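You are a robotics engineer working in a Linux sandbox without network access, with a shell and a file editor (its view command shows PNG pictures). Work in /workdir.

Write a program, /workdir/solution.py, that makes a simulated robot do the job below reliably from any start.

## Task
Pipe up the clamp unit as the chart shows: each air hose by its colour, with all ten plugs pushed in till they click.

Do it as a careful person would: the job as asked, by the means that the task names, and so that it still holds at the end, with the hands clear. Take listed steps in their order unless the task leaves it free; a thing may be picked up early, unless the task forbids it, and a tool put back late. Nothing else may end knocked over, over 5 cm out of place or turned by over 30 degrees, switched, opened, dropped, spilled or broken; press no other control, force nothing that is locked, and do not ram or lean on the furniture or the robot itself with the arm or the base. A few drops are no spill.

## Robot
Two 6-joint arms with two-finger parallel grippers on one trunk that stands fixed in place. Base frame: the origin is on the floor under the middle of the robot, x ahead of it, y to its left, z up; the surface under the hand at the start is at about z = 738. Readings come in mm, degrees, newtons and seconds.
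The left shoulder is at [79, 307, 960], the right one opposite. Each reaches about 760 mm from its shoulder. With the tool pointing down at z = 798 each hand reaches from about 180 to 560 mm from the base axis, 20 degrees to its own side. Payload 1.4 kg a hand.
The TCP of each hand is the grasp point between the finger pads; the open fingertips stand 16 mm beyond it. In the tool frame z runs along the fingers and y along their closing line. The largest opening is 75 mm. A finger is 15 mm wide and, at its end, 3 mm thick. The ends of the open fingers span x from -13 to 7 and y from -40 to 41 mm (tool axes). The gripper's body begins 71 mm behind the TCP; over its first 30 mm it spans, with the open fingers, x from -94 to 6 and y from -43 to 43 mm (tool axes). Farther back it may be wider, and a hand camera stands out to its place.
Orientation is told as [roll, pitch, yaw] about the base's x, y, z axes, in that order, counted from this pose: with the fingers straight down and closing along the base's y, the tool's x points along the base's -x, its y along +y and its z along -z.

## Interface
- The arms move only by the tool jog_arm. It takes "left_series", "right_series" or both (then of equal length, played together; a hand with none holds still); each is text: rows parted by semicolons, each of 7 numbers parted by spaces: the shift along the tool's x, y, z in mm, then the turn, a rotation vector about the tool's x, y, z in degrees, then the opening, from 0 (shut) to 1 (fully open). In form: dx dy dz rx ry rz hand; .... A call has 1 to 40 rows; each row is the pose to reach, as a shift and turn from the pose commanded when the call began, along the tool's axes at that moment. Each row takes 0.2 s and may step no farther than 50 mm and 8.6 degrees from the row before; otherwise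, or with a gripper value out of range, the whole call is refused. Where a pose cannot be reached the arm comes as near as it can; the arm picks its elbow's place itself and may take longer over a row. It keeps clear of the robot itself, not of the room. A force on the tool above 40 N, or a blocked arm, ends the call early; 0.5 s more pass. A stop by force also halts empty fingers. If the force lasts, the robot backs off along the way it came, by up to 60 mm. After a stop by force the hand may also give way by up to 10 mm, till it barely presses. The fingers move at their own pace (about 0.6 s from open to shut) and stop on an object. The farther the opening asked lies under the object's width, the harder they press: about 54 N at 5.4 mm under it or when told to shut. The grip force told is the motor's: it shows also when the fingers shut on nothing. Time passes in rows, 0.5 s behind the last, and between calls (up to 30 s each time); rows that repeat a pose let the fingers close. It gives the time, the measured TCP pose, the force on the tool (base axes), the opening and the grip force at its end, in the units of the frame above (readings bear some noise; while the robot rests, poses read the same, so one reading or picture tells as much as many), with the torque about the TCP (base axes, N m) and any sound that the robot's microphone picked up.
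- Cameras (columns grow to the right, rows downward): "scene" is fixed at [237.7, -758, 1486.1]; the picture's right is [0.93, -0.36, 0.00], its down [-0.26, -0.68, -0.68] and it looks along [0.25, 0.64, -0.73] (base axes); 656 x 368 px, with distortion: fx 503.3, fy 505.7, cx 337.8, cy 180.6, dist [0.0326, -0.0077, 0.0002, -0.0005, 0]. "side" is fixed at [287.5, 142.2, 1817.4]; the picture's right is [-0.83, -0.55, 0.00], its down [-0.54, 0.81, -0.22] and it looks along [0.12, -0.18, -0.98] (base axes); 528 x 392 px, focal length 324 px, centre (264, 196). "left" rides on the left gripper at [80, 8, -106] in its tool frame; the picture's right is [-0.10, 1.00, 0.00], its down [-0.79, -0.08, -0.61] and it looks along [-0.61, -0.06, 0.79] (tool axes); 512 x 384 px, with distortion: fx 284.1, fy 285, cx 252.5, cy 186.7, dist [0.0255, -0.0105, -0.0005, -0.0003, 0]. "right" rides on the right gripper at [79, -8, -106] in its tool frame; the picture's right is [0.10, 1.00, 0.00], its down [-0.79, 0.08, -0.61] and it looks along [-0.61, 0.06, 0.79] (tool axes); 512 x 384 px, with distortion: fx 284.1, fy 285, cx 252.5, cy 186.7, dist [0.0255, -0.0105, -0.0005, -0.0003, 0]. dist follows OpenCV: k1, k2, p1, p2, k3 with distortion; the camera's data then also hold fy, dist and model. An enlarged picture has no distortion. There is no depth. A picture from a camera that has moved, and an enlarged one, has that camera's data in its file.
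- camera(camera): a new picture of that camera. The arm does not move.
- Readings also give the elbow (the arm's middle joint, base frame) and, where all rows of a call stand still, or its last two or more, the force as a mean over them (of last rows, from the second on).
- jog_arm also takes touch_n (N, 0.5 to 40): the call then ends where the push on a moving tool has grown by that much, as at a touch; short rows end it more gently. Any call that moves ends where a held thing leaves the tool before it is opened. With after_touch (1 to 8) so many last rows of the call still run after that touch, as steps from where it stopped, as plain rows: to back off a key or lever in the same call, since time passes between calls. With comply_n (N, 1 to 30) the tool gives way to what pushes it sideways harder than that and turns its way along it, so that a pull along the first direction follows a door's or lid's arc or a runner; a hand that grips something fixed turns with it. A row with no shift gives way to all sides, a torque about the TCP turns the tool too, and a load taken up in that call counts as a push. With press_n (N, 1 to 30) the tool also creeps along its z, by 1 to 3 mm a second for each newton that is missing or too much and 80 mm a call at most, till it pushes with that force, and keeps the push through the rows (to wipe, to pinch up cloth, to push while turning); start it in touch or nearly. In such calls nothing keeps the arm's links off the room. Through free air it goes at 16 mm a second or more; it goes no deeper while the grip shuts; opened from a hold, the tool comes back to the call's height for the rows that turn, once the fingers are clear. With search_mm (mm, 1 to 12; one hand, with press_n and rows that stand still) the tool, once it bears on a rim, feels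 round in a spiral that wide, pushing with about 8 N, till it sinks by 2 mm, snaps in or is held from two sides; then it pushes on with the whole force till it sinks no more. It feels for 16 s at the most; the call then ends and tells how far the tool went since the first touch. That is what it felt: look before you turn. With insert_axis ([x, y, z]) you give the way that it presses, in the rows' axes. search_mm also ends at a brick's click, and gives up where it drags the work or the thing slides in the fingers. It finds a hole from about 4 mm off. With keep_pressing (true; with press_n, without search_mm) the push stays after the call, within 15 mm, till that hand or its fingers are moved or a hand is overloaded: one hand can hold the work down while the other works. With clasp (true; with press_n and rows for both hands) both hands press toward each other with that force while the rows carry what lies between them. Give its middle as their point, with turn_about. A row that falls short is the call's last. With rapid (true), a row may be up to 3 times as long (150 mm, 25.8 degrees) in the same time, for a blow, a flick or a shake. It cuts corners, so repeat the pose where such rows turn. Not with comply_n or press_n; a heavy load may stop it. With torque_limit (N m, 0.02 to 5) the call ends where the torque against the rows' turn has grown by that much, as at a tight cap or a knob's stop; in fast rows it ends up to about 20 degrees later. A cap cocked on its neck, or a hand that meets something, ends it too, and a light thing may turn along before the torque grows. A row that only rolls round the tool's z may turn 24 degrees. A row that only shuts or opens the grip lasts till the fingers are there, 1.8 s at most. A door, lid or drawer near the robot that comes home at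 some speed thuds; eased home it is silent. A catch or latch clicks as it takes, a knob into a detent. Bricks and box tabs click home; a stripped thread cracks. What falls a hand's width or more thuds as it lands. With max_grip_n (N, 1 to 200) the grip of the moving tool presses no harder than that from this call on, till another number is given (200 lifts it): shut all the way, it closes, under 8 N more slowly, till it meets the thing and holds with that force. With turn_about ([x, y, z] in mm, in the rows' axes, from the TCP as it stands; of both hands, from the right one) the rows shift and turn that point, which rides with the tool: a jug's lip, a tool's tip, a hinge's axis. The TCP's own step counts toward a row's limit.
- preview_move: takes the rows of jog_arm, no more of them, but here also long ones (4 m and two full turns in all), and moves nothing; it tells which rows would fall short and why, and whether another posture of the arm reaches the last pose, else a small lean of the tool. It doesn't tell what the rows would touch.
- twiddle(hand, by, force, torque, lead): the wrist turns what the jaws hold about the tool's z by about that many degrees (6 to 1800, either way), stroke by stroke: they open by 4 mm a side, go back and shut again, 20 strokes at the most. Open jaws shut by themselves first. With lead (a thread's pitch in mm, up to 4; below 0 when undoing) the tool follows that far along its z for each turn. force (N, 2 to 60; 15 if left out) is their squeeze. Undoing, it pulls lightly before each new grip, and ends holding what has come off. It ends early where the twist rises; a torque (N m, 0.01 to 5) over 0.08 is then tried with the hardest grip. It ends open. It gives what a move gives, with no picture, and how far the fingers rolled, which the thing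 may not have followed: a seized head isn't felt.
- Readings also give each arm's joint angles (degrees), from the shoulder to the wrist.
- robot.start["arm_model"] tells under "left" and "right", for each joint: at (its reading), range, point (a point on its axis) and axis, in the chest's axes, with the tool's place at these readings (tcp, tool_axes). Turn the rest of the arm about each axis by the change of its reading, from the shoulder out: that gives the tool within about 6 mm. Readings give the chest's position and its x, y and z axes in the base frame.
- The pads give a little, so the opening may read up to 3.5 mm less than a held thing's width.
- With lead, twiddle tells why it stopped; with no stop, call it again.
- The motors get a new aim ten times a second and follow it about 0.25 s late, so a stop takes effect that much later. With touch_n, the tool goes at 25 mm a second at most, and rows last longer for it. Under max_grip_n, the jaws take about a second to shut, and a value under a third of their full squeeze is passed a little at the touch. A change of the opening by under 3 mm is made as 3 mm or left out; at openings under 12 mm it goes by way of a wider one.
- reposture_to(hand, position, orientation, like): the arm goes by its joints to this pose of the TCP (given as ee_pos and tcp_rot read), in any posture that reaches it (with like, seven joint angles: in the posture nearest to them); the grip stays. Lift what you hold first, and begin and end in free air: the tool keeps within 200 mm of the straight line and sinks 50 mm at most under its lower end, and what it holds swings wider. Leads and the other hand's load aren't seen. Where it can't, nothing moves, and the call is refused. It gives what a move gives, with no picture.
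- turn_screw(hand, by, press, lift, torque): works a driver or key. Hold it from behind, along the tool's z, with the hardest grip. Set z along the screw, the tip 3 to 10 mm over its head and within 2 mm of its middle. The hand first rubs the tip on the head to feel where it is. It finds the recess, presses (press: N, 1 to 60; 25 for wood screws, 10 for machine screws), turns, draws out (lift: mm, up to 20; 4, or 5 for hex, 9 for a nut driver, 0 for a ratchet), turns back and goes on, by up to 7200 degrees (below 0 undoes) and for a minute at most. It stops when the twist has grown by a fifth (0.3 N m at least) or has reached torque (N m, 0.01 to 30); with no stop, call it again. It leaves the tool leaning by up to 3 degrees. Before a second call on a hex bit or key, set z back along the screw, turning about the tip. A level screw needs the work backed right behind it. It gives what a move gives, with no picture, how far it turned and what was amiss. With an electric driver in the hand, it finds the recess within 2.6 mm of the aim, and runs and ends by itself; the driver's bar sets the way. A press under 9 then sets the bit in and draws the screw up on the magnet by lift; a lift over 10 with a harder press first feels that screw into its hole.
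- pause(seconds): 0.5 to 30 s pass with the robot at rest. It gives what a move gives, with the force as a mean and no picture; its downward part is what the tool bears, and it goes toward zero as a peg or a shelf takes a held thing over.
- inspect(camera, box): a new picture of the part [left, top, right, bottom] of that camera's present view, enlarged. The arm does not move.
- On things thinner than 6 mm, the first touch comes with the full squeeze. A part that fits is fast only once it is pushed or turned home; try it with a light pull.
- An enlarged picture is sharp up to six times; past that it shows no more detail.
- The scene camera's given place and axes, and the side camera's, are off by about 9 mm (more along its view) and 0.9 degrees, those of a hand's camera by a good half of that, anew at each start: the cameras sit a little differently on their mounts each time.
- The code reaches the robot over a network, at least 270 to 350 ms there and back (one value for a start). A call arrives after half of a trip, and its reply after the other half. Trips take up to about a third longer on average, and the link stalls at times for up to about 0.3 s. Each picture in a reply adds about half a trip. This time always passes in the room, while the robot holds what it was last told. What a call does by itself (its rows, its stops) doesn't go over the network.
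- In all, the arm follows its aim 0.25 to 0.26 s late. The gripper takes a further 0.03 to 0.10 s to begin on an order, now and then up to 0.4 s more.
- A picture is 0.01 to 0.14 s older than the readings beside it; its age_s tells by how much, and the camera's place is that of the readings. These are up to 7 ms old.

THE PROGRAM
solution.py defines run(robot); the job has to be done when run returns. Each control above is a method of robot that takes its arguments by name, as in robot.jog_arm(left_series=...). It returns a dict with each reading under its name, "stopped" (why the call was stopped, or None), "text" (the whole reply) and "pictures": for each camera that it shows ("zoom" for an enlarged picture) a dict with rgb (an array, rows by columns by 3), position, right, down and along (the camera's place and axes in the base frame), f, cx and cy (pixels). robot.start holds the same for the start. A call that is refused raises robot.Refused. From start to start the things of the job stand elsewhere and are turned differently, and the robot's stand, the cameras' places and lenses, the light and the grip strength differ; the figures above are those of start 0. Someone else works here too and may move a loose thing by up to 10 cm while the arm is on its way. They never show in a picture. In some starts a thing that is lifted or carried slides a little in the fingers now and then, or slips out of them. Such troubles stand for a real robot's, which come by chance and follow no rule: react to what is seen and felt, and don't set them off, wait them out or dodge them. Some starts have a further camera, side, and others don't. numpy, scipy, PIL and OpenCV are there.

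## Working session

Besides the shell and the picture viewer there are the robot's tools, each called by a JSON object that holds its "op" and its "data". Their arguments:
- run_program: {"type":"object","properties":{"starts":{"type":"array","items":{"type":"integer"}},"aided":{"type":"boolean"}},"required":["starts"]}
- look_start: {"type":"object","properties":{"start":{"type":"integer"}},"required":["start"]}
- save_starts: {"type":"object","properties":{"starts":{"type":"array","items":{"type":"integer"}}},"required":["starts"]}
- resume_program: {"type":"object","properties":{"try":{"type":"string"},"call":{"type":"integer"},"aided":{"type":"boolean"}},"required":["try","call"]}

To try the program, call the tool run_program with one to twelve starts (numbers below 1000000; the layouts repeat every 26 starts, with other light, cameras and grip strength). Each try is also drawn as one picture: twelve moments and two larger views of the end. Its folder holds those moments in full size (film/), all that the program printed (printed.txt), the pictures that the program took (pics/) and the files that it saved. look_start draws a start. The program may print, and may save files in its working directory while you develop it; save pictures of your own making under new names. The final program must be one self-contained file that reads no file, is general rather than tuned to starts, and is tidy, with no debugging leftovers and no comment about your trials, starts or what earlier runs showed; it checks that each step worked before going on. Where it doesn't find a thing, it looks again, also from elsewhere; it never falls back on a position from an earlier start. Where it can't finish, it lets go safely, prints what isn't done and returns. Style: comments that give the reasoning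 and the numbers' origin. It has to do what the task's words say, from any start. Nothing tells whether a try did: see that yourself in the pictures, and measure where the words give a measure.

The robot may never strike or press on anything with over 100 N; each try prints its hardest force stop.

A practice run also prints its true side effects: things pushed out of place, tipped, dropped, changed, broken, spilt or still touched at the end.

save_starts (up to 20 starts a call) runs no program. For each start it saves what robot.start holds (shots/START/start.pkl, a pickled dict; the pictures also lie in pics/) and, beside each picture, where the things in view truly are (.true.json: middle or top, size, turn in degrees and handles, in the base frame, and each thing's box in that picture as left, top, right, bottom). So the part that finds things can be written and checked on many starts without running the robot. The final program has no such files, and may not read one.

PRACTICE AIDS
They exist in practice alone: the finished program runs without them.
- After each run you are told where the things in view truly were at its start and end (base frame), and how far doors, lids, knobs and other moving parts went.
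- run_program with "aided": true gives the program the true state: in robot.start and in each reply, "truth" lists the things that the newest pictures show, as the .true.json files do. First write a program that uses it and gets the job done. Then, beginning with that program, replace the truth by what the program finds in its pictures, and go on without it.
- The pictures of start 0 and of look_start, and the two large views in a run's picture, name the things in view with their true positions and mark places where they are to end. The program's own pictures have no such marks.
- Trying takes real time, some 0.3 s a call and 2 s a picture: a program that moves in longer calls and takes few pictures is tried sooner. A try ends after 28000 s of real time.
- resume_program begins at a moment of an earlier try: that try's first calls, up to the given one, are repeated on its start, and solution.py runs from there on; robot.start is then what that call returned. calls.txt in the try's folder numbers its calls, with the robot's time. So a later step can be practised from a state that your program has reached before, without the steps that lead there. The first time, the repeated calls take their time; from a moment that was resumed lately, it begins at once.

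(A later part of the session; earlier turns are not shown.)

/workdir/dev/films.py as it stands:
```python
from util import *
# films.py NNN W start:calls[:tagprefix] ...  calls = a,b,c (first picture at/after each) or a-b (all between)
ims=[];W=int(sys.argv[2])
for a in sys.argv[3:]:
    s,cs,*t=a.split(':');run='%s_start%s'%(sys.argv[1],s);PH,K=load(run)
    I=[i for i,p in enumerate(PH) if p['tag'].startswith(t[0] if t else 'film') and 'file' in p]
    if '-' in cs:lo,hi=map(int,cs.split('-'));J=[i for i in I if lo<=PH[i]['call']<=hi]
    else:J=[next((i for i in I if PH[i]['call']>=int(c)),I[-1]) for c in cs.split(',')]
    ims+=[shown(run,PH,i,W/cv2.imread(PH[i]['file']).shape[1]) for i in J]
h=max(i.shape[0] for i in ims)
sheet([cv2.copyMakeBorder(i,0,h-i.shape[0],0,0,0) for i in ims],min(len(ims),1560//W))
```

```bash
cd /workdir; cat src/f_world.py; cat solution.py; cat dev/harness.py; cat dev/tr.sh; cat dev/util.py
```

```text
# ---------------------------------------------------------------------------
# What stands in the way, and paths round it.
# ---------------------------------------------------------------------------
# Boxes in the unit's frame, as lowest and highest corner.
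FIXTURES = np.array([
    [[-95, -405, -300], [700, 1500, 0]],            # the tables
    [[-50, -295, 0], [118, 295, PLATE_TOP]],
    [[-40, -146, 0], [20, 146, BLOCK_TOP]],         # manifold and its coils
    [[54, -58, 0], [108, 58, BLOCK_TOP]],           # regulator
    [[42, 118, 0], [95, 280, BLOCK_TOP]],           # clamp cylinder
    [[42, -280, 0], [95, -118, BLOCK_TOP]],         # feed cylinder
    [[-900, -1200, -300], [700, -590, 110]],        # the lathe to the right: bed
    [[300, -1200, -300], [900, -490, 420]],         # and headstock
    [[55, 475, 0], [300, 900, 55]],                 # parts on the table to the left
    [[300, 560, 0], [700, 1100, 300]],              # and their chart
], float)
CHART_FOOT, CHART_NORMAL, CHART_HALF_WIDTH, CHART_HEIGHT = 345.0, unit([-0.83, 0, 0.56]), 225.0, 265.0
# The robot's own deck and trunk, in the base frame.
OWN_BODY = np.array([[[-300, -427, 792], [150, 427, 851]], [[-300, -100, 792], [-15, 100, 1600]]], float)
BODY_GAP = 14.0                                     # the robot refuses to come nearer to itself
LANDING, LANDED_HEIGHT = 225.0, 21.0                # where the free end of a begun hose rests, from its port


def hand_balls(opening):
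    """Balls (x, y, z, radius) that fill the hand, in the tool frame; carved from pictures of it.

    A finger is a triangular plate, whose long back edge runs beside the hose of a held plug."""
    balls = [(-44, 0, -115, 30), (-74, 0, -104, 17), (-82, 0, -80, 12), (-6, 0, -80, 12),
             (5, 0, -123, 8), (25, 0, -123, 8), (45, 0, -123, 8), (63, 0, -123, 8)]     # with the camera's stalk
    for side in (-1, 1):
        balls += [(x, side * (opening / 2 + r - 1.5), z, r) for x, z, r in (
            (-3, -30, 10), (2, -5, 6.5), (4, 13, 3), (-3.5, 13, 3), (-12.5, 6, 3.5), (-22, -2.5, 5),
            (-32, -13, 6.5), (-43, -24.5, 8), (-56, -36.5, 10), (-71, -49, 11.5), (-83, -60, 13))]
        balls += [(x, side * 31, z, 12) for x, z in ((-6, -62), (-44, -62), (-6, -82), (-82, -80))]
    return np.array(balls, float)


def box_distance(points, boxes):
    outside = np.maximum(boxes[..., 0, :] - points, points - boxes[..., 1, :])
    return norm(np.maximum(outside, 0)) + np.minimum(outside.max(-1), 0)


def ball_distance(points, balls):
    """From each point to the nearest of the balls."""
    if len(balls) == 0:
        return np.full(points.shape[:-1], 1e3)
    flat, centres = points.reshape(-1, 3).astype(np.float32), balls[:, :3].astype(np.float32)
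    squares = (flat ** 2).sum(1)[:, None] - 2 * flat @ centres.T + (centres ** 2).sum(1)
    return (np.sqrt(np.maximum(squares, 0)) - balls[:, 3].astype(np.float32)).min(1).reshape(points.shape[:-1])


def as_balls(points, radius):
    points = np.reshape(points, (-1, 3))
    return np.c_[points, np.full(len(points), radius)]


def arm_balls(arm, q, opening):
    """Centres (base frame) and radii of balls that fill the arm from the elbow on."""
    p, R, points, axes = forward(arm.sign, q)
    elbow, wrist, knuckle = (points[..., i, :] for i in (2, 3, 4))
    camera = arm.model.camera_place - 13 * arm.model.camera_axes[:, 2]
    hand = np.vstack([hand_balls(opening), [*camera, 17]])
    links = [(knuckle, 36), (knuckle - 58 * arm.sign * axes[..., 4, :], 40), (wrist, 48), (elbow, 55)]
    links += [(wrist + k * (elbow - wrist), 45) for k in (0.25, 0.5, 0.75)]
    centres = np.concatenate([p[..., None, :] + hand[:, :3] @ np.swapaxes(R, -1, -2),
                              np.stack([centre for centre, _ in links], -2)], -2)
    return centres, np.r_[hand[:, 3], [radius for _, radius in links]]


def self_clearance(arm, q, opening=30.0):
    """How far a commanded posture is from those that the robot refuses, in mm; 3 mm count as a degree."""
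    centres, radii = arm_balls(arm, q, opening)
    post = np.hypot(centres[..., 0] - BASE_AXIS[0], abs(centres[..., 1]) + BASE_AXIS[1]) - 45
    post = np.maximum(post, centres[..., 2] - 1010)
    body = (np.minimum(box_distance(centres[..., None, :], OWN_BODY).min(-1), post) - radii).min(-1) - BODY_GAP
    return np.minimum(body, 3 * np.minimum(q - JOINT_LOW, JOINT_HIGH - q).min(-1))


def fixture_distance(points):
    chart = np.maximum((points - [CHART_FOOT, 0, 0]) @ CHART_NORMAL,
                       np.maximum(abs(points[..., 1]) - CHART_HALF_WIDTH, points[..., 2] - CHART_HEIGHT))
    boxes = box_distance(points.astype(np.float32)[..., None, :], FIXTURES.astype(np.float32)).min(-1)
    return np.minimum(boxes, chart)


class Obstacles:
    """The surroundings of one arm. Hard things must be kept clear of; soft ones (hoses) should be."""

    def __init__(self, arm, other, hard, arches, strangers, own, anchor, setbacks):
        self.arm, self.setbacks = arm, setbacks
        self.anchor = anchor                        # the port in which the hose in hand already sits, or None
        centres, radii = arm_balls(other, other.q, FULL_OPENING)
        upper_arm = np.linspace(*forward(other.sign, other.q)[2][1:3], 4)
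        self.hard = np.vstack([as_balls([port_top(name) - 9 * UP for name in PORTS], 11),
                               as_balls(KNOB - 14 * UP, 18),
                               np.c_[arm.model.to_unit(centres), radii + 30][radii > 8],
                               as_balls(arm.model.to_unit(np.vstack([upper_arm, centres[radii < 5]])), 60), *hard])
        self.arches = as_balls(arches, HOSE_RADIUS)                     # finished hoses, in which the hand could catch
        self.strangers = np.vstack([np.zeros((0, 4)), *strangers])      # the hoses other than the one in hand
        self.soft = np.vstack([self.strangers, *own])

    def without_own(self):
        """The same, once the hose in hand has been lifted away."""
        then = copy.copy(self)
        then.soft = self.strangers
        return then

    def balls(self, q, opening, load=None):
        """Centres and radii of the arm's balls in each posture. load holds further ones in the tool frame."""
        model = self.arm.model
        centres, radii = arm_balls(self.arm, q + model.joint_error(q), opening)
        if load is None:
            return model.to_unit(centres), radii
        p, R = model.tool(q)
        carried = p[..., None, :] + load[:, :3] @ np.swapaxes(R, -1, -2)
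        return np.concatenate([model.to_unit(centres), carried], -2), np.r_[radii, load[:, 3]]

    def ball_gaps(self, centres, radii):
        """From each ball to the hard things, to the soft ones and to the arches."""
        hard = np.minimum(fixture_distance(centres), ball_distance(centres, self.hard))
        return np.array([hard, ball_distance(centres, self.soft), ball_distance(centres, self.arches)]) - radii

    def gaps(self, q, opening, load=None):
        return self.ball_gaps(*self.balls(q, opening, load)).min(-1)

    def unease(self, q, opening):
        """A cost for working in each posture: from tight room, a hidden plug and joints near their stops."""
        cost = np.full(len(q), np.inf)
        valid = in_range(q, 2.5)
        q = q[valid]
        centres, radii = self.balls(q, opening, as_balls(np.linspace(self.arm.model.camera_place, 0, 9)[1:-1], 0))
        gaps, solid = self.ball_gaps(centres, radii), radii > 0
        hard, soft, arches = gaps[..., solid]
        in_sight = gaps[..., ~solid].min((0, 2))
        firmness = np.interp((centres[..., 2] - radii)[:, solid], (20, 80), (15, 3))    # a hose in the air gives way
        bulk = np.interp(radii[solid], (5, 12), (0.1, 1))               # the fingertips are steered by eye
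        own = self_clearance(self.arm, q, opening)
        cost[valid] = ((np.maximum(0, 10 - hard) ** 2 @ bulk) / 8 + 1e3 * np.maximum(0, -hard.min(1))
                       + np.clip(3 - soft, 0, 20).sum(1) + (firmness * np.clip(-soft, 0, 30)).max(1)
                       + np.minimum(0, arches.min(1)) ** 2 + 3 * np.clip(7 - in_sight, 0, 12)
                       + (np.maximum(0, 12 - np.minimum(q - JOINT_LOW, JOINT_HIGH - q)) ** 2).sum(1) / 5
                       + np.maximum(0, 25 - own) ** 2 / 20 + 1e3 * np.maximum(0, 5 - own))
        return cost

    def nearly(self, p, R, extra_cost=None):
        """An easy posture in free air that comes near this pose."""
        noise = np.random.default_rng(0).normal(size=(1200, 6)) * np.linspace(0, 3, 1200)[:, None]
        places, axes = p + 30 * noise[:, :3], turn(10 * noise[:, 3:]) @ R
        q = self.arm.model.joints(places, axes)
        cost = self.unease(q, OPENING) + 5 * norm(noise) ** 2
        if extra_cost is not None:
            cost += extra_cost(places, axes)
        if cost.min() > IMPOSSIBLE:
            raise Trouble("no room for the %s arm to lift the hose" % self.arm.side)
        return q[cost.argmin()]

    def bad_luck(self, places, sides):
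        """A cost for coming at places from these sides, if that has gone wrong before."""
        return sum((norm(where - places) < 25) * (20 + 40 * np.exp(-(angle_between(sides, side) / 20) ** 2))
                   for arm, where, side in self.setbacks if arm is self.arm)

    def step_out(self, opening):
        """A posture 40 mm on, on the straight way that best leads the hand out from among the hoses, and that way."""
        rng = np.random.default_rng(len(self.setbacks))
        p, R = self.arm.pose()
        ways, turns = unit(rng.normal(size=(400, 3)) + UP), rng.normal(size=(400, 3)) / 12
        lengths = np.array([8, 16, 28, 40, 55, 70, 90])[:, None, None]
        q = self.arm.model.joints(p + lengths * ways, turn(lengths * turns) @ R)
        cost = self.unease(q.reshape(-1, 6), opening).reshape(len(lengths), -1)
        cost = (cost[:4].sum(0) + np.minimum(cost[4:], 300).sum(0) / 2 + 60 * norm(turns) - 30 * ways[:, 2]
                + 8 * self.bad_luck(p, ways))
        return (q[3, cost.argmin()], ways[cost.argmin()]) if np.isfinite(cost.min()) else (None, None)

    def path(self, start, goal, opening, load=None, extra_cost=None):
        """Joint waypoints from start to goal, the straight way bent at two places as needed."""
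        arm, rng = self.arm, np.random.default_rng(len(self.setbacks))
        p, R = arm.model.tool(np.linspace(start, goal, 4))
        blend = np.stack([np.interp(1.5 - 1.5 * np.cos(np.linspace(0, np.pi, 34)), range(4), row) for row in np.eye(4)], 1)

        def judge(bends):
            corners = np.concatenate([np.broadcast_to(start, (len(bends), 1, 6)), bends,
                                      np.broadcast_to(goal, (len(bends), 1, 6))], 1)
            q = blend @ corners
            hard, soft, arches = self.gaps(q, opening, load)
            own = self_clearance(arm, q, opening)
            places, axes = arm.model.tool(q)
            steps = norm(np.diff(places, axis=1)) + 1.5 * abs(np.diff(q, axis=1)).max(-1)
            # Friction takes the hand up to 20 mm off its path, so that much room is wanted.
            crowding = (np.maximum(0, 28 - hard) ** 2 / 25 + np.maximum(0, 22 - soft) ** 2 / 60
                        + np.maximum(0, 12 - arches) ** 2 / 5 + np.maximum(0, 18 - own) ** 2 / 20)
            if extra_cost is not None:
                crowding = crowding + extra_cost(places, axes)
            cost = (steps * (1 + (crowding[:, 1:] + crowding[:, :-1]) / 2)).sum(1)
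            breach = sum(np.maximum(0, min(least, gap[0, [0, -1]].min() - leeway) - gap.min(1))
                         for gap, least, leeway in ((hard, 8, 1), (arches, -2, 4), (own, 4, 1)))
            return cost + 1e4 * (breach > 0) + 1e3 * breach, breach, cost / steps.sum(1).clip(1)

        straight = np.linspace(start, goal, 4)[1:3]
        _, breach, excess = judge(straight[None])
        if breach[0] == 0 and excess[0] < 1.2:
            return [goal]
        seeds = [straight] + [arm.model.joints(p[pair] + lift * UP, R[pair])
                              for lift in (0, 40, 90, 150) for pair in ([1, 2], [0, 3], [0, 2], [1, 3])]
        bends = np.array([seed for seed in seeds if np.isfinite(seed).all()])
        for scatter in (14, 10, 7, 5, 3):
            best = bends[np.argsort(judge(bends)[0])[:5]]
            noise = rng.normal(size=(9, *best.shape)) * 0.6 + rng.normal(size=(9, len(best), 1, 6)) * 0.8
            bends = np.concatenate([best, *(best + scatter * noise * [0.6, 0.7, 0.9, 1.3, 1.3, 1.3])])
        cost, breach, _ = judge(bends)
        if breach[cost.argmin()] > 0:
            raise Trouble("no free way for the %s arm" % arm.side)
        return [*bends[cost.argmin()], goal]


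def in_range(q, margin):
    return np.all((q > JOINT_LOW + margin) & (q < JOINT_HIGH - margin), -1)


def viewpoints(obstacles, target, distances):
    """Free postures with the target in the part of the picture above the fingers, and their sight lines."""
    model = obstacles.arm.model
    roll, pitch, yaw, distance = grid(range(-45, 46, 15), range(-60, 46, 15), range(-180, 180, 20), distances)
    R = Rotation.from_euler("xyz", np.c_[roll, pitch, yaw], degrees=True).as_matrix() @ TOOL_DOWN
    sight = R @ model.camera_axes @ unit([0, -0.35, 1])
    q = model.joints(target - distance[:, None] * sight - R @ model.camera_place, R)
    keep = in_range(q, 5) & (sight[:, 2] < -0.3)
    q, sight = q[keep], sight[keep]
    hard, soft, _ = obstacles.gaps(q, 10.0)
    keep = (hard > 30) & (soft > 15) & (self_clearance(obstacles.arm, q) > 14)
    return q[keep], sight[keep]


def count_marks(arm, q):
    """How many of the unit's marks the hand camera would see well from each posture."""
    p, R = arm.model.camera(q)
    sight = unit(MARKS - p[:, None])
    local = sight @ R
    right, down = np.moveaxis(local[..., :2] / np.maximum(local[..., 2:], 0.01), -1, 0)
    clear_of_hand = down < np.minimum(0.3, 1.3 * abs(right) - 0.25)
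    return np.sum((abs(right) < 0.78) & (down > -0.55) & clear_of_hand & (sight[..., 2] < -0.55), 1)


def hose_curve(a, b):
    """Points along the hose between two plugs: a Bezier curve of the hose's length."""
    t = np.linspace(0, 1, 41)[:, None]
    handle = np.linspace(10, 300, 30)[:, None, None]
    curves = (a.at(HOSE_END) * (1 + 2 * t) * (1 - t) ** 2 + b.at(HOSE_END) * (3 - 2 * t) * t ** 2
              + 3 * handle * t * (1 - t) * (a.axis * (1 - t) + b.axis * t))
    curves[..., 2] = np.maximum(curves[..., 2], HOSE_RADIUS)
    return curves[abs(norm(np.diff(curves, axis=1)).sum(1) - HOSE_LENGTH).argmin()]


def trace_hose(view, colour, curve):
    """Shift the points of a guessed curve sideways onto the smoothest line of the hose's colour."""
    offsets = np.arange(-60, 61, 2.0)
    points = curve[:, None] + offsets[:, None] * unit(np.cross(UP, np.gradient(curve, axis=0)))[:, None]
    pixels = view.project(points)
    gain = lookup(blur(tint(view, colour), 1), pixels) * view.shows(pixels) - abs(offsets) / 600
< truncated lines 259-276 >
...P)
    crossing = line[norm(line[:, None] - across).min(1) < 2 * view.f / norm(hose[0].p - view.p)]
    return len(crossing) > 0 and np.percentile(lookup(tint(view, colour), crossing), 30) < 0.5


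def plug_balls(plug):
    return np.c_[plug.at(np.array([-21, -6, 1, 8, 20])), [4, 9, 9, 9, 5]]


def port_of(plug):
    """The port in which this plug stands, home or not, or None."""
    return next((port for port in CHART[plug.colour]
                 if plug.axis[2] > 0.9 and norm(plug.at(TIP + 4) - port_top(port)) < 13), None)


def seated_plug(colour, port):
    return Plug(colour, port_top(port) - COLLAR * UP, np.eye(3), 1.0)


def landed_plug(colour, port, place):
    """The free end of a hose that sits in this port. It stands on its tip, a degree flatter for each mm farther off."""
    outward = (place - port_top(port)) * [1, 1, 0]
    tilt = np.radians(np.clip(45 + norm(outward) - LANDING, 25, 58))
    return Plug(colour, np.r_[place[:2], LANDED_HEIGHT], frame_round(UP - np.tan(tilt) * unit(outward), UP))


def spot_end(view, colour, port):
    """The free end of a hose that sits in this port, or None. Seen from behind, it is a mere blob of its colour."""
    angle, distance = grid(np.arange(-125, 125, 0.6), np.arange(-60, 55, 2.5) + LANDING)
    places = port_top(port) * [1, 1, 0] + distance[:, None] * heading(angle) + LANDED_HEIGHT * UP
    bodies = places + 5 * unit(UP - heading(angle))
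    sight = unit(view.p - bodies)
    circle = heading(np.arange(0, 360, 20)) @ np.swapaxes(frame_round(sight, UP), 1, 2)
    core, rim, around = (lookup(tint(view, colour), view.project(bodies[:, None] + radius * circle)).mean(1)
                         for radius in (3, 6.5, 16))
    merit = ((core + 3 * rim) / 4 - around) * view.shows(view.project(bodies[:, None] + 16 * circle)).all(1)
    if colour == "black":                           # the unit's own corners would pass for it
        merit *= places[:, 0] > UNIT_EDGE
    for name, height in itertools.product(PORTS if colour == "yellow" else [port], (-10, 5, 20)):
        merit *= norm(np.cross(port_top(name) + height * UP - bodies, sight)) > 12
    if merit.max() > 0.57:
        end = landed_plug(colour, port, places[merit.argmax()])
        return Plug(colour, end.p, end.R, 0.6)

import sys;sys.path.insert(0,'/workdir/dev')
import harness,core
harness.STATE['noside']=True
def run(robot):harness.guard(robot,lambda r,k:core.run(r),3600)
"""Wraps the robot: logs calls, pictures and truth for offline work."""
import pickle,time,traceback,sys,numpy as np,copy,cv2
import core
from core import *
from dog import dog
np.set_printoptions(precision=1,suppress=True,linewidth=200)
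PH=[];CALLS=[];STATE={'t':0,'n':0,'truth':None,'tag':'','job':None}
LOG=open('trace.txt','w',buffering=1)
def log(*a):print('%3d %5.0f'%(STATE['n'],STATE['t']),*a,file=LOG)
def both(*a):log('##',*a)
core.print=both
class Wrap:
    def __init__(s,r):
        s.r=r;s.start=dict(r.start);s.Refused=r.Refused
        if STATE.get('noside'):s.start['pictures']={k:v for k,v in r.start['pictures'].items() if k!='side'}
    def __getattr__(s,n):
        f=getattr(s.r,n)
        def g(**k):
            if time.time()>STATE['end']:raise KeyboardInterrupt('time is up')
            STATE['n']+=1
            try:o=f(**k)
            except s.r.Refused as e:both('  !REFUSED',n,str(e)[:200]);raise
            STATE['t']=o.get('time_s',STATE['t'])
            STATE['last']=o
            if o.get('pictures'):STATE['truth']=o.get('truth')
            x={a:b for a,b in o.items() if (a in('stopped','heard') or 'out of reach' in a) and b}
            if x:(log if x=={'heard':'snap'} else both)('  !call %d %s'%(STATE['n'],n),str(x)[:260])
            return o
        return g
def caller():
    f=sys._getframe(2);n=[]
    while f and len(n)<3:
        if f.f_code.co_filename.endswith('core.py') and f.f_code.co_name!='photo':n.append(f.f_code.co_name)
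        f=f.f_back
    return '<'.join(n)
def hook(obj,name):
    def deco(g):
        f=getattr(obj,name)
        setattr(obj,name,lambda *a,**k:g(f,*a,**k))
    return deco
@hook(core.Camera,'photo')
def _(f,cam,*a,**k):
    v=f(cam,*a,**k);d=dict(view=View(None,v.f,v.centre,v.p,v.R),side=cam.name,truth=STATE['truth'],call=STATE['n'],t=STATE['t'],tag=STATE['tag'] or caller(),fits=[])
    for arm in STATE['job'].arms:
        if arm.side==cam.name:d.update(q=arm.q.copy(),cmd=arm.command.copy(),tool=arm.pose(),x=arm.model.x.copy(),width=arm.width,force=arm.force)
    PH.append(d);return v
@hook(core.Job,'__init__')
def _(f,job,*a):STATE['job']=job;f(job,*a)
@hook(core,'fine_fit')
def _(f,view,plug,*a,**k):
    o=f(view,plug,*a,**k);PH[-1]['fits'].append(('plug',view.p,view.R,o.p.copy(),o.R.copy(),o.score,o.colour));return o
@hook(core,'find_port')
def _(f,view,e,*a):
    o=f(view,e,*a);PH[-1]['fits'].append(('port',view.p,view.R,o[0],np.eye(3),o[1],''));STATE['found']=o[1];return o
def tilt(p):return 'p%s tilt %.0f az %.0f s%.2f'%(p.p,angle_between(p.axis,UP),np.degrees(np.arctan2(-p.axis[1],-p.axis[0])),p.score)
@hook(core.Job,'check_hold')
def _(f,job,arm,*a):
    o=f(job,arm,*a);h=job.held;log('   hold #%d'%(len(PH)-1),(h.at(GRIP_HEIGHT)-GRIP_POINT)@frame_round(h.axis,-UP),'slant %.1f y %.1f s%.2f w%.1f'%(np.degrees(np.arctan2(-h.axis[0],-h.axis[2])),np.degrees(h.axis[1]),h.score,arm.width));return o
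@hook(core.Job,'sight_port')
def _(f,job,arm,port,*a):
    o=f(job,arm,port,*a);p,R=arm.pose();w=job.held.out_of(p,R);m=o+w.at(TIP);B=frame_round(UP,R[:,2])
    log('   port',(m-port_top(port))@B,'f%.2f TIP'%STATE['found'],(w.at(TIP)-m)@B,'lean',np.degrees(w.axis@B)[:2],'F',arm.force@arm.model.axes@B);return o
@hook(core,'measure')
def _(f,view,*a,**k):
    n=len(PH[-1]['fits']);o=f(view,*a,**k)
    if o:PH[-1]['fits'][n:]=[('plug',view.p,view.R,o.p.copy(),o.R.copy(),o.score,o.colour)]
    return o
@hook(core,'stands_high')
def _(f,view,plug):
    o=f(view,plug);x=max(PH[-1]['fits'],key=lambda x:x[5],default=None);x and log('   seat',plug.colour,o,[((x[3]-plug.p).round(1).tolist(),round(x[5],2))]);return o
@hook(core.Job,'go')
def _(f,job,arm,*a,**k):
    o=f(job,arm,*a,**k)
    if sys._getframe(2).f_code.co_name in('carry','land'):snap(job,'carry')
    return o
@hook(core.Job,'let_go')
def _(f,job,*a):
    snap(job,'letgo');return f(job,*a)
@hook(core.Job,'look_closely')
def _(f,job,arm,plug,*a):
    o=f(job,arm,plug,*a);log('   look #%d'%(len(PH)-1),tilt(plug),'in tool',(lambda h:(h.at(GRIP_HEIGHT)-GRIP_POINT)@frame_round(h.axis,-UP))(plug.into(*arm.pose())));return o
@hook(core.Arm,'play')
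def _(f,arm,c,*a,**k):
    o=f(arm,c,*a,**k);CALLS.append(dict(n=STATE['n'],side=arm.side,cmd=np.array(c),q=arm.q.copy(),F=arm.force,tag=caller()))
    return o
@hook(core.Job,'press')
def _(f,job,arm,force,*a):
    o=f(job,arm,force,*a);w=job.held.out_of(*arm.pose());log('   press %.0f'%force,o,'F',arm.force,'tip z %.1f lean %.1f'%(w.at(TIP)[2]-PORT_TOP,angle_between(w.axis,UP)));return o
@hook(core.Job,'take')
def _(f,job,*a):
    snap(job,'take');return f(job,*a)
@hook(core.Arm,'creep')
def _(f,arm,t,*a,**k):
    q=arm.q+t;o=f(arm,t,*a,**k);log('   creep',t,'err',arm.pose()[0]-arm.model.tool(q)[0]);return o
@hook(core.Arm,'move')
def _(f,arm,w,*a,**k):
    o=f(arm,w,*a,**k);log('   move',caller(),len(w),arm.side[0],arm.q.round(),arm.pose()[0].round(),'err',arm.pose()[0]-arm.model.tool(w[-1])[0]);return o
@hook(core.Job,'survey')
def _(f,job,cs,*a,**k):
    f(job,cs,*a,**k)
    for c in cs:log(' survey',c,[tilt(p) for p in job.loose[c]])
@hook(core.Job,'choose')
def _(f,job,*a):
    snap(job,'choose');STATE.setdefault('jobs',[]).append(freeze(job));o=f(job,*a);g=getattr(o,'grasp',o)
    hasattr(g,'q') and log(' choose cost %.0f/%.0f op %.0f'%(o.cost,g.cost,getattr(g,'opening',0)),getattr(g,'spot',''),g.q.reshape(-1,6)[:2][-1].round(),g.place.round(),getattr(g,'hold',None) and 'sl %.0f h %.0f'%(np.degrees(np.arctan2(-g.hold.axis[0],-g.hold.axis[2])),grip_height(g.hold)),{k:v for k,v in job.burdens.items() if v});return o
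@hook(core.Job,'raise_hose')
def _(f,job,*a,**k):
    f(job,*a,**k);snap(job,'raised')
az=lambda v:np.degrees(np.arctan2(v[1],v[0]))
@hook(core.Job,'carry')
def _(f,job,arm,port,side):
    o=f(job,arm,port,side);l=sys._getframe(2).f_locals.get('aim')
    log(' carried',port,'side %.0f'%az(side),l is not None and 'aim %.0f'%az(l));return o
@hook(core,'spot_end')
def _(f,view,c,port):
    o=f(view,c,port)
    if STATE['job'].held:log(' end seen',o and '%.0f'%az(o.p-port_top(port)),'#%d'%(len(PH)-1))
    return o
@hook(core.Job,'lay_down')
def _(f,job,arm,q):
    log(' lay',tilt(job.held.out_of(*arm.model.tool(q))));return f(job,arm,q)
def snap(job,tag):
    if job.watchers and STATE.get('film',1):STATE['tag']='film '+tag;job.watchers[0].photo(np.array([110,0,60.]),480);STATE['tag']=''
def freeze(job):
    d={k:copy.deepcopy(v) for k,v in job.__dict__.items() if k not in('robot','arms','watchers','workers','setbacks')};d['setbacks']=[]
    d['n']=STATE['n'];d['armstate']=[(a.side,a.q.copy(),a in getattr(job,'workers',[])) for a in job.arms];return d
def guard(robot,f,sec):
    dog(sec+150);STATE['end']=time.time()+sec;t0=time.process_time();t1=time.time();keep={}
    try:f(Wrap(robot),keep)
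    except BaseException:both(traceback.format_exc()[-900:] if time.time()<STATE['end'] else 'TIME UP');print(traceback.format_exc()[-80:].strip())
    job=STATE['job']
    for a in job.arms:
        keep[a.side]=a.model;a.model.sightings=[(s[0],None,*s[2:4]) for s in a.model.sightings]
    keep['jobs']=STATE.get('jobs',[])+[freeze(job)];keep['calls']=CALLS
    for p in PH:p['view'].rgb=None
    pickle.dump((PH,keep),open('log.pkl','wb'))
    print('seated %d sim %.0f cpu %.0f real %.0f pics %d'%(len(job.seated),STATE['t'],time.process_time()-t0,time.time()-t1,len(PH)))

def revive(robot,run,call):
    ph,K=pickle.load(open('/workdir/runs/%s/log.pkl'%run,'rb'))
    STATE['n']=call;robot.start.setdefault('pictures',{});job=core.Job(robot)
    d=[j for j in K['jobs'] if j['n']<=call+1][-1]
    job.__dict__.update({k:v for k,v in d.items() if k not in('sounds','n','armstate')})
    for a in job.arms:
        a.model=K[a.side]
        if a.width<20:a.opening=0
    job.workers=[a for a,x in zip(job.arms,d['armstate']) if x[2]]
    for name in('scene','side'):
        v=[p['view'] for p in ph if p['side']==name and 'pose_watchers' not in p['tag']]
        if v:c=core.Camera(robot,name);c.p,c.R=v[-1].p,v[-1].R;job.watchers.append(c)
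    return job
#!/bin/bash
# tr.sh RUN start from to [exclude-regex]
awk -v a=$3 -v b=$4 '$1>=a && $1<=b' /workdir/runs/$1_start$2/trace.txt | grep -v "${5:-XXXX}" | sed 's/  */ /g; s/\. / /g; s/\.\]/]/g; s/\[ /[/g' | cut -c1-${W:-170}
from core import *
import pickle,sys,json,glob,time
sys.path.insert(0,'/workdir')
from mont import mont
np.set_printoptions(precision=1,suppress=True,linewidth=200)
def asview(c):
    K=np.array([[c['f'],0,c['cx']-.5],[0,c.get('fy',c['f']),c['cy']-.5],[0,0,1]]);K2=K.copy();K2[1,1]=c['f']
    rgb=cv2.undistort(c['rgb'],K,np.array(c['dist'],float),None,K2) if 'dist' in c else c['rgb']
    return View(rgb,c['f'],K[:2,2],np.array(c['position'],float),np.c_[c['right'],c['down'],c['along']])
def bgr(v):return v.rgb[:,:,::-1].copy()
def line(im,v,a,b,col=(0,255,255),s=1):
    P=np.linspace(a,b,20);P=P[((P-v.p)@v.R[:,2])>30]
    if len(P)>1:cv2.polylines(im,[np.round(((v.project(P)+.5)*s-.5)*8).astype(np.int32)],False,col,1,cv2.LINE_AA,3)
def box(im,v,lo,hi,col=(0,255,255),s=1):
    C=np.array(list(itertools.product(*zip(lo,hi))),float)
    for a,b in itertools.combinations(C,2):
        if (a!=b).sum()==1:line(im,v,a,b,col,s)
def load(run):
    PH,K=pickle.load(open(glob.glob(f'/workdir/runs/{run}/log.pkl')[0],'rb'))
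    F=sorted(glob.glob(f'/workdir/runs/{run}/pics/*_zoom.png'),key=lambda f:int(f.split('/')[-1].split('_')[0]))
    for p,f in zip(PH,F):p['file']=f
    return PH,K
def runs(pat):return [p.split('/')[-1] for p in sorted(glob.glob('/workdir/runs/'+pat))]
def reposed(ph,keep):return ph['view'].moved(*keep[ph['side']].camera(ph['q']))
def draw(im,v,p,R,edges=None,col=(255,0,255),s=1):
    P=np.transpose((edges or plug_edges)((v.p-p)@R),(1,0,2))[0]
    for u in v.project(p+P@R.T):cv2.circle(im,tuple(np.round(((u+.5)*s-.5)*8).astype(int).tolist()),8,col,-1,cv2.LINE_AA,3)
def crop(im,v,p,half=32,out=200):
    u=v.project(p);h=half*v.f/norm(p-v.p);k=out/2/h
    return cv2.warpAffine(im,np.array([[k,0,out/2-k*u[0]],[0,k,out/2-k*u[1]]]),(out,out),flags=cv2.INTER_LINEAR)
def label(im,t):
    for i,l in enumerate(t.split('\n')):
        cv2.putText(im,l,(2,11+12*i),0,.38,(0,0,0),2,cv2.LINE_AA);cv2.putText(im,l,(2,11+12*i),0,.38,(255,255,255),1,cv2.LINE_AA)
    return im
def sheet(ims,cols,f='/workdir/v/a.png'):
    ims=list(ims);ims+=[ims[0]*0]*(-len(ims)%cols)
    cv2.imwrite(f,np.vstack([np.hstack(ims[i:i+cols]) for i in range(0,len(ims),cols)]))
def plot(series,xr,yr,size=(300,220),title=''):
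    im=np.full((size[1],size[0],3),255,np.uint8)
    T=lambda x,y:np.round(np.c_[(np.asarray(x)-xr[0])/(xr[1]-xr[0])*size[0],(yr[1]-np.asarray(y))/(yr[1]-yr[0])*size[1]]).astype(np.int32)
    for r,ax in((xr,0),(yr,1)):
        st=10**np.floor(np.log10((r[1]-r[0])/2))
        for g in np.arange(np.ceil(r[0]/st),r[1]/st)*st:cv2.polylines(im,[T(*([[g,g],yr] if ax==0 else [xr,[g,g]]))],False,(120,)*3 if abs(g)<1e-9 else (220,)*3)
    for x,y,c,l in series:
        if l:cv2.polylines(im,[T(x,y)],False,c,1,cv2.LINE_AA)
        else:[cv2.circle(im,tuple(u.tolist()),2,c,-1) for u in T(x,y)]
    cv2.rectangle(im,(0,0),size,(0,0,0));cv2.putText(im,title,(3,12),0,.4,(0,0,0));return im
class Fake:
    leads=LEADS;lead=Arm.lead
    def __init__(s,side,model,q=PARKINGS[0]):s.side=side;s.sign=1 if side=='right' else -1;s.model=model;s.q=q;s.opening=s.width=32
def thaw(K,i):
    job=Job.__new__(Job);d=K['jobs'][i];job.held=None;job.__dict__.update(d)
    job.arms=[Fake(s,K[s],q) for s,q,w in d['armstate']];job.workers=[a for a,x in zip(job.arms,d['armstate']) if x[2]];return job
def pic(run,ph):
    v=ph['view'];v.tints={};v.rgb=cv2.imread(ph['file'])[:,:,::-1].copy();return v
def shown(run,PH,i,s=1,fits=True):
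    ph=PH[i];v=pic(run,ph);im=cv2.resize(bgr(v),None,fx=s,fy=s,interpolation=cv2.INTER_AREA if s<1 else cv2.INTER_CUBIC);t='%s #%d c%d %s'%(run[9:],i,ph['call'],ph['tag'][:22])
    for kind,vp,vR,p,R,sc,c in ph['fits']:
        if fits:draw(im,v.moved(vp,vR),p,R,port_edges if kind=='port' else None,s=s)
        t+='\n%s %.2f'%(c or kind,sc)
    return label(im,t)
import os
if os.path.exists('/workdir/v/a.png'):os.remove('/workdir/v/a.png')
import copy
_K=None
def fakejob(x,y,z,yaw):
    global _K
    if _K is None:_K=load('019_start0')[1]
    job=Job.__new__(Job);job.arms=[Fake(s,copy.copy(_K[s])) for s in('left','right')];job.workers=job.arms
    for a in job.arms:a.model.use(np.r_[np.array([x,y,z-(x-350)*.0175])-a.model.MIDDLE,0,0,yaw,np.zeros(12)])
    job.loose={c:[] for c in CHART};job.seated=set();job.curves={};job.setbacks=[];return job
```

```bash
cd /workdir/dev; W=170 ./tr.sh 045 602 0 2000 "creep\|press\|hold #\| port \[\|move\|\[\]" | head -150; python3 films.py 045 390 602:0,2000:"film choose"
```

```text
 60 97 survey black ['p[154 -145.8 9.1] tilt 90 az -93 s0.90', 'p[170.2 175.2 9 ] tilt 90 az 87 s0.85']
 60 97 survey red ['p[216.7 -121.5 9.4] tilt 90 az -90 s0.82', 'p[215.8 200.2 8.8] tilt 90 az 90 s0.82']
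 60 97 survey blue ['p[193.1 283.5 8.8] tilt 90 az 91 s0.78', 'p[196 -38.5 10 ] tilt 90 az -89 s0.77']
 60 97 survey yellow ['p[246.2 -58 9 ] tilt 90 az -97 s0.80', 'p[284 261.1 8.7] tilt 90 az 83 s0.79']
 60 97 survey green ['p[305.8 -128.1 8.3] tilt 90 az -89 s0.85', 'p[302.2 192.6 9.1] tilt 90 az 91 s0.76']
 61 97 choose cost 47/30 op 23 [-3 -4 12.3] [26 78 30 51 98 -78] [170 175 8] sl 90 h 35 {}
 61 97 ## shifting the black hose with the left arm
 66 148 ## the black plug is not seen where it was
 81 160 survey black ['p[154 -145.7 8.9] tilt 90 az -93 s0.91', 'p[170.2 175.3 8.8] tilt 90 az 87 s0.85']
 82 160 choose cost 27/27 op 0 [25 81 45 -2 96 -94] [281 102 0] None {}
 82 160 ## drawing the yellow hose nearer with the left arm
 98 196 survey yellow ['p[284.6 259.2 8.5] tilt 90 az 88 s0.87', 'p[246.1 -59 8.9] tilt 90 az -97 s0.81']
 99 196 choose cost 68/9 op 32 [-3 -0.1 11.5] [4 74 42 57 72 99] [154 -146 8] sl -108 h 4 {}
 99 196 ## shifting the black hose with the right arm
104 217 ## the black plug is not seen where it was
119 229 survey black ['p[154.1 -145.7 8.9] tilt 90 az -93 s0.88', 'p[170.3 175.5 8.7] tilt 90 az 87 s0.84']
120 229 choose cost 43/43 op 0 [16 82 45 -6 88 81] [286 96 0] None {}
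120 229 ## drawing the yellow hose nearer with the left arm
136 267 survey yellow ['p[285.5 259.5 7.8] tilt 90 az 91 s0.88', 'p[246.2 -58.7 8.9] tilt 90 az -101 s0.82']
137 267 choose cost 40/40 op 0 [21 83 45 -9 96 -94] [302 141 0] None {}
137 267 ## drawing the yellow hose nearer with the left arm
153 306 survey yellow ['p[248.3 -46.2 9.6] tilt 89 az -81 s0.77', 'p[215 273.6 8.9] tilt 90 az 90 s0.77']
154 306 choose cost 133/64 op 23 [-3 -4 12.9] [15 79 30 45 97 -85] [215 274 8] sl 90 h 35 {}
154 306 ## shifting the yellow hose with the left arm
161 326 ## the yellow plug is not seen where it was
176 341 survey yellow ['p[215 273.5 9 ] tilt 90 az 90 s0.79', 'p[248.3 -46 9.4] tilt 89 az -81 s0.77']
177 341 choose cost 199/130 op 23 [-3 -4 12.9] [15 80 29 46 97 -85] [215 273 8] sl 90 h 35 {}
177 341 ## shifting the yellow hose with the left arm
180 366 look #121 p[216.7 231.4 7.8] tilt 90 az 90 s0.51 in tool [-44.1 4 7.8]
182 369 look #122 p[217.2 231.5 9.9] tilt 90 az 90 s0.83 in tool [-35.3 -4.8 -38.1]
185 373 look #124 p[216.4 231.2 7.8] tilt 90 az 90 s0.75 in tool [-22.1 13.2 -36.3]
187 377 look #125 p[216.7 229.6 8.4] tilt 90 az 90 s0.86 in tool [-15 -0 -32.6]
189 380 look #126 p[216.1 226.5 7.5] tilt 90 az 91 s0.81 in tool [-6.8 8.5 -28.1]
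191 383 look #127 p[216.1 226.8 8.5] tilt 90 az 91 s0.77 in tool [-18.8 6 -31.3]
193 387 look #128 p[216.5 226.5 8.3] tilt 90 az 91 s0.79 in tool [-17.4 4.9 -32.1]
195 390 look #129 p[216 227.1 7.3] tilt 90 az 91 s0.86 in tool [-5.2 4.3 -32.3]
199 402 lay p[140 410 13.5] tilt 90 az 90 s0.00
235 460 survey yellow ['p[144.1 405.7 7.8] tilt 90 az 87 s0.89', 'p[126.3 130.1 9.8] tilt 90 az -92 s0.79']
236 460 choose cost 58/58 op 32 [-3 -0.5 11.6] [6 76 40 56 120 -96] [144 406 8] sl 62 h 3 {}
236 460 ## taking the yellow hose to port 3 with the left arm
238 473 look #160 p[146 405.3 8.1] tilt 90 az 88 s0.91 in tool [-41.5 5.2 -11.9]
241 476 look #162 p[145.8 409.1 7.6] tilt 90 az 88 s0.90 in tool [-19 7 -8.7]
243 480 look #163 p[146.6 405.4 8.7] tilt 90 az 88 s0.93 in tool [-11.8 -2.9 0.7]
245 483 look #164 p[146.6 406.3 8.5] tilt 90 az 88 s0.93 in tool [0.8 -3.1 1 ]
258 526 carried 3 side -156 aim -35
259 526 end seen -23 #171
270 547 !call 270 jog_arm {'heard': 'snap'}
289 565 survey yellow ['p[198 -122.6 19 ] tilt 51 az -47 s0.76']
290 565 choose cost 6/6 op 32 [-3 -0 11.5] [14 59 72 15 79 -86] [198 -123 19] sl 55 h 2 {}
290 565 ## taking the yellow hose to port FEED A with the right arm
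295 613 ## the yellow plug is not seen where it was
309 626 survey yellow ['p[196.2 -116.6 21.2] tilt 47 az -49 s0.80']
310 626 choose cost 35/35 op 32 [-3 -0 11.5] [16 57 96 -31 85 -59] [196 -117 21] sl 58 h 2 {}
310 626 ## taking the yellow hose to port FEED A with the right arm
315 645 ## the yellow plug is not seen where it was
329 659 survey yellow ['p[196.6 -111.3 20.7] tilt 45 az -48 s0.83']
330 659 choose cost 76/76 op 32 [-3 -0 11.5] [13 76 32 54 70 -95] [197 -111 21] sl 58 h 2 {}
330 659 ## taking the yellow hose to port FEED A with the right arm
335 676 ## the yellow plug is not seen where it was
349 689 survey yellow ['p[196 -113.6 22.2] tilt 46 az -51 s0.83']
350 689 choose cost 115/115 op 32 [-3 0 11.5] [16 56 93 -23 83 -61] [196 -114 22] sl 58 h 2 {}
350 689 ## taking the yellow hose to port FEED A with the right arm
355 708 ## the yellow plug is not seen where it was
369 722 survey yellow ['p[203.5 -115.3 21 ] tilt 35 az -19 s0.60']
370 722 choose cost 109/109 op 32 [-3 -0 11.5] [7 66 60 25 50 -93] [204 -115 21] sl 55 h 2 {'red': ['blue']}
370 722 ## taking the yellow hose to port FEED A with the right arm
373 740 look #249 p[203.1 -158.5 18.6] tilt 51 az -47 s0.64 in tool [-3.9 -10.7 -41.5]
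375 745 look #250 p[203.4 -156.1 18.6] tilt 49 az -45 s0.80 in tool [-31.3 4 -22 ]
378 750 look #252 p[204 -158 17.6] tilt 49 az -44 s0.80 in tool [-13 -3.8 -13.6]
380 754 look #253 p[203.6 -158.4 17.5] tilt 49 az -45 s0.77 in tool [-1.9 -2.2 -1.7]
382 758 look #254 p[203.4 -158.6 17.3] tilt 49 az -45 s0.79 in tool [-1.6 -2.2 -1.7]
389 771 carried FEED A side -112 False
400 790 !call 400 jog_arm {'heard': 'snap'}
419 808 choose cost 106/90 op 23 [-3 -4 12.4] [26 77 33 49 99 -78] [170 176 8] sl 90 h 35 {}
419 808 ## shifting the black hose with the left arm
424 851 ## the black plug is not seen where it was
455 863 survey black ['p[153.9 -145.9 9.2] tilt 90 az -93 s0.90', 'p[171 128.9 8.1] tilt 90 az 87 s0.50']
456 863 choose cost 64/47 op 23 [-3 -4 13.2] [31 78 32 44 102 -74] [171 129 8] sl 90 h 35 {}
456 863 ## shifting the black hose with the left arm
459 914 look #307 p[170.9 128.8 8.2] tilt 90 az 87 s0.87 in tool [-38.3 0.7 -33 ]
462 917 look #309 p[171.6 132.1 7.5] tilt 91 az 87 s0.92 in tool [-21.2 4.9 -37.9]
464 921 look #310 p[172.3 131.7 8.3] tilt 90 az 87 s0.87 in tool [-2.3 0.3 -33.5]
468 933 lay p[140 410 13.5] tilt 90 az 90 s0.00
487 962 survey black ['p[142.4 453 9.7] tilt 90 az 89 s0.68', 'p[113.5 136.8 10.6] tilt 90 az -101 s0.62']
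488 962 choose cost 6/6 op 32 [-3 0 11.5] [2 78 39 55 124 -99] [142 453 8] sl 58 h 2 {}
488 962 ## taking the black hose to port P with the left arm
491 984 look #326 p[144.9 428.8 8.4] tilt 90 az -91 s0.52 in tool [-35.2 2.9 -8.2]
491 984 ## the black plug cannot be taken as it lies
504 996 survey black ['p[142.4 452.8 9.8] tilt 90 az 89 s0.70', 'p[113.5 136.8 10.6] tilt 90 az -101 s0.62']
505 996 choose cost 66/66 op 32 [-3 0 11.5] [2 78 39 55 124 -99] [142 453 8] sl 58 h 2 {}
505 996 ## taking the black hose to port P with the left arm
508 1016 look #338 p[144.8 428.8 8.2] tilt 90 az -91 s0.53 in tool [-35.4 2.8 -8.2]
508 1016 ## the black plug cannot be taken as it lies
521 1027 survey black ['p[142.5 453.1 9.6] tilt 90 az 89 s0.69', 'p[113.5 136.8 10.6] tilt 90 az -101 s0.62']
522 1027 choose cost 126/126 op 32 [-3 -0.1 11.5] [1 76 41 55 120 -100] [143 453 8] sl 62 h 3 {}
522 1027 ## taking the black hose to port P with the left arm
525 1048 look #350 p[141.6 429.5 8 ] tilt 89 az -93 s0.49 in tool [-35.8 -2.6 -10.5]
525 1048 ## the black plug cannot be taken as it lies
538 1060 survey black ['p[142.5 453.3 9.4] tilt 90 az 89 s0.70', 'p[113.5 136.8 10.6] tilt 90 az -101 s0.62']
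539 1060 choose cost 186/186 op 32 [-3 -0 11.5] [2 78 39 55 124 -99] [143 453 8] sl 58 h 2 {}
539 1060 ## taking the black hose to port P with the left arm
542 1085 look #362 p[145.4 428.9 8.8] tilt 90 az -91 s0.51 in tool [-33.1 0.9 -8.1]
542 1085 ## the black plug cannot be taken as it lies
555 1097 survey black ['p[142.3 452.6 10 ] tilt 90 az 89 s0.70', 'p[113.5 136.8 10.6] tilt 90 az -101 s0.62']
556 1097 choose cost 246/246 op 32 [-3 0 11.5] [2 79 38 56 124 -99] [142 453 8] sl 58 h 2 {}
556 1097 ## taking the black hose to port P with the left arm
559 1121 look #374 p[145.6 429.3 8 ] tilt 90 az -91 s0.53 in tool [-36 -0.4 -8 ]
559 1121 ## the black plug cannot be taken as it lies
572 1132 survey black ['p[142.5 453.2 9.5] tilt 90 az 89 s0.69', 'p[113.5 136.8 10.6] tilt 90 az -101 s0.62']
573 1132 choose cost 306/306 op 32 [-3 0 11.5] [1 77 40 55 120 -100] [143 453 8] sl 62 h 3 {}
573 1132 ## taking the black hose to port P with the left arm
576 1157 look #386 p[145.8 429.3 8.7] tilt 90 az -91 s0.51 in tool [-32.3 1.6 -9.9]
576 1157 ## the black plug cannot be taken as it lies
589 1169 survey black ['p[142.3 452.5 10.1] tilt 90 az 89 s0.72', 'p[113.5 136.8 10.6] tilt 90 az -101 s0.62']
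590 1169 choose cost 89/89 op 0 [26 80 45 4 89 80] [228 -3 0] None {}
590 1169 ## drawing the red hose nearer with the left arm
604 1209 survey red ['p[210.6 -108.2 10 ] tilt 89 az -70 s0.80', 'p[187.4 205.6 9.9] tilt 90 az 78 s0.77']
605 1209 choose cost 184/53 op 23 [-3 -4 12.3] [22 72 42 44 94 -91] [187 206 8] sl 90 h 35 {}
605 1209 ## shifting the red hose with the left arm
608 1234 look #408 p[189 164.6 8.7] tilt 90 az 78 s0.56 in tool [-37.5 -9.1 6.5]
610 1238 look #409 p[189.9 163.9 10.3] tilt 90 az 78 s0.86 in tool [-34.5 -2.6 -36.7]
613 1241 look #411 p[189 164.2 7.7] tilt 90 az 78 s0.87 in tool [-19.1 8.5 -33.7]
615 1245 look #412 p[189.1 162.3 8.5] tilt 90 az 78 s0.88 in tool [-12.8 -1 -32 ]
617 1248 look #413 p[188.6 161.3 7.6] tilt 90 az 78 s0.88 in tool [-3.5 5.8 -32.4]
621 1260 lay p[176 386 15.3] tilt 90 az 100 s0.00
639 1284 survey red ['p[145.4 111.7 11.2] tilt 95 az -100 s0.77', 'p[179.5 430.7 9.8] tilt 91 az 90 s0.69']
640 1284 choose cost 19/19 op 32 [-3 -0 11.5] [10 78 41 45 58 81] [145 112 11] sl 62 h 3 {}
640 1284 ## taking the red hose to port 2 with the left arm
645 1308 ## the red plug is not seen where it was
658 1319 survey red ['p[145.4 111.6 11.3] tilt 95 az -100 s0.77', 'p[179.2 430.2 10.2] tilt 91 az 90 s0.70']
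659 1319 choose cost 27/27 op 38 [-3 -0 11.5] [3 79 35 52 119 -112] [179 430 8] sl 62 h 3 {}
659 1319 ## taking the red hose to port 2 with the left arm
662 1340 look #443 p[183.4 389.9 9.5] tilt 91 az 90 s0.54 in tool [-30.6 -4.1 32.5]
664 1343 look #444 p[181.3 389.1 10 ] tilt 92 az 90 s0.93 in tool [-34.9 9.4 -13.8]
666 1346 look #445 p[183.6 390.1 9.4] tilt 92 az 90 s0.92 in tool [-36.1 0.8 -10.4]
669 1350 look #447 p[181.9 389.5 10.2] tilt 92 az 90 s0.92 in tool [-8.1 4.2 -4.3]
671 1353 look #448 p[181.8 385 8.8] tilt 92 az 90 s0.92 in tool [-1.9 4.3 3.9]
673 1357 look #449 p[182 384.7 8.7] tilt 91 az 90 s0.92 in tool [-2.1 4.8 1.2]
686 1402 carried 2 side -162 aim 20
687 1402 end seen 14 #456
698 1422 !call 698 jog_arm {'heard': 'snap'}
715 1439 survey red ['p[225 98.3 19.8] tilt 49 az 1 s0.75']
716 1439 choose cost 11/11 op 32 [-3 0 11.5] [14 71 61 2 46 -103] [225 98 20] sl 55 h 2 {}
716 1439 ## taking the red hose to port CLAMP B with the left arm
719 1468 look #472 p[227.2 54.5 18.3] tilt 50 az 1 s0.91 in tool [-68.1 -14.8 -31.3]
721 1472 look #473 p[225.9 52.2 17.7] tilt 50 az 1 s0.94 in tool [-24.7 0.3 -31.3]
724 1476 look #475 p[225.6 50.9 17.8] tilt 50 az 1 s0.94 in tool [-11.5 5.2 -13.1]
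726 1479 look #476 p[225.8 49.9 17.9] tilt 50 az 3 s0.92 in tool [-1 3.1 -0.8]
733 1492 carried CLAMP B side 80 False
748 1519 !call 748 jog_arm {'heard': 'snap'}
```

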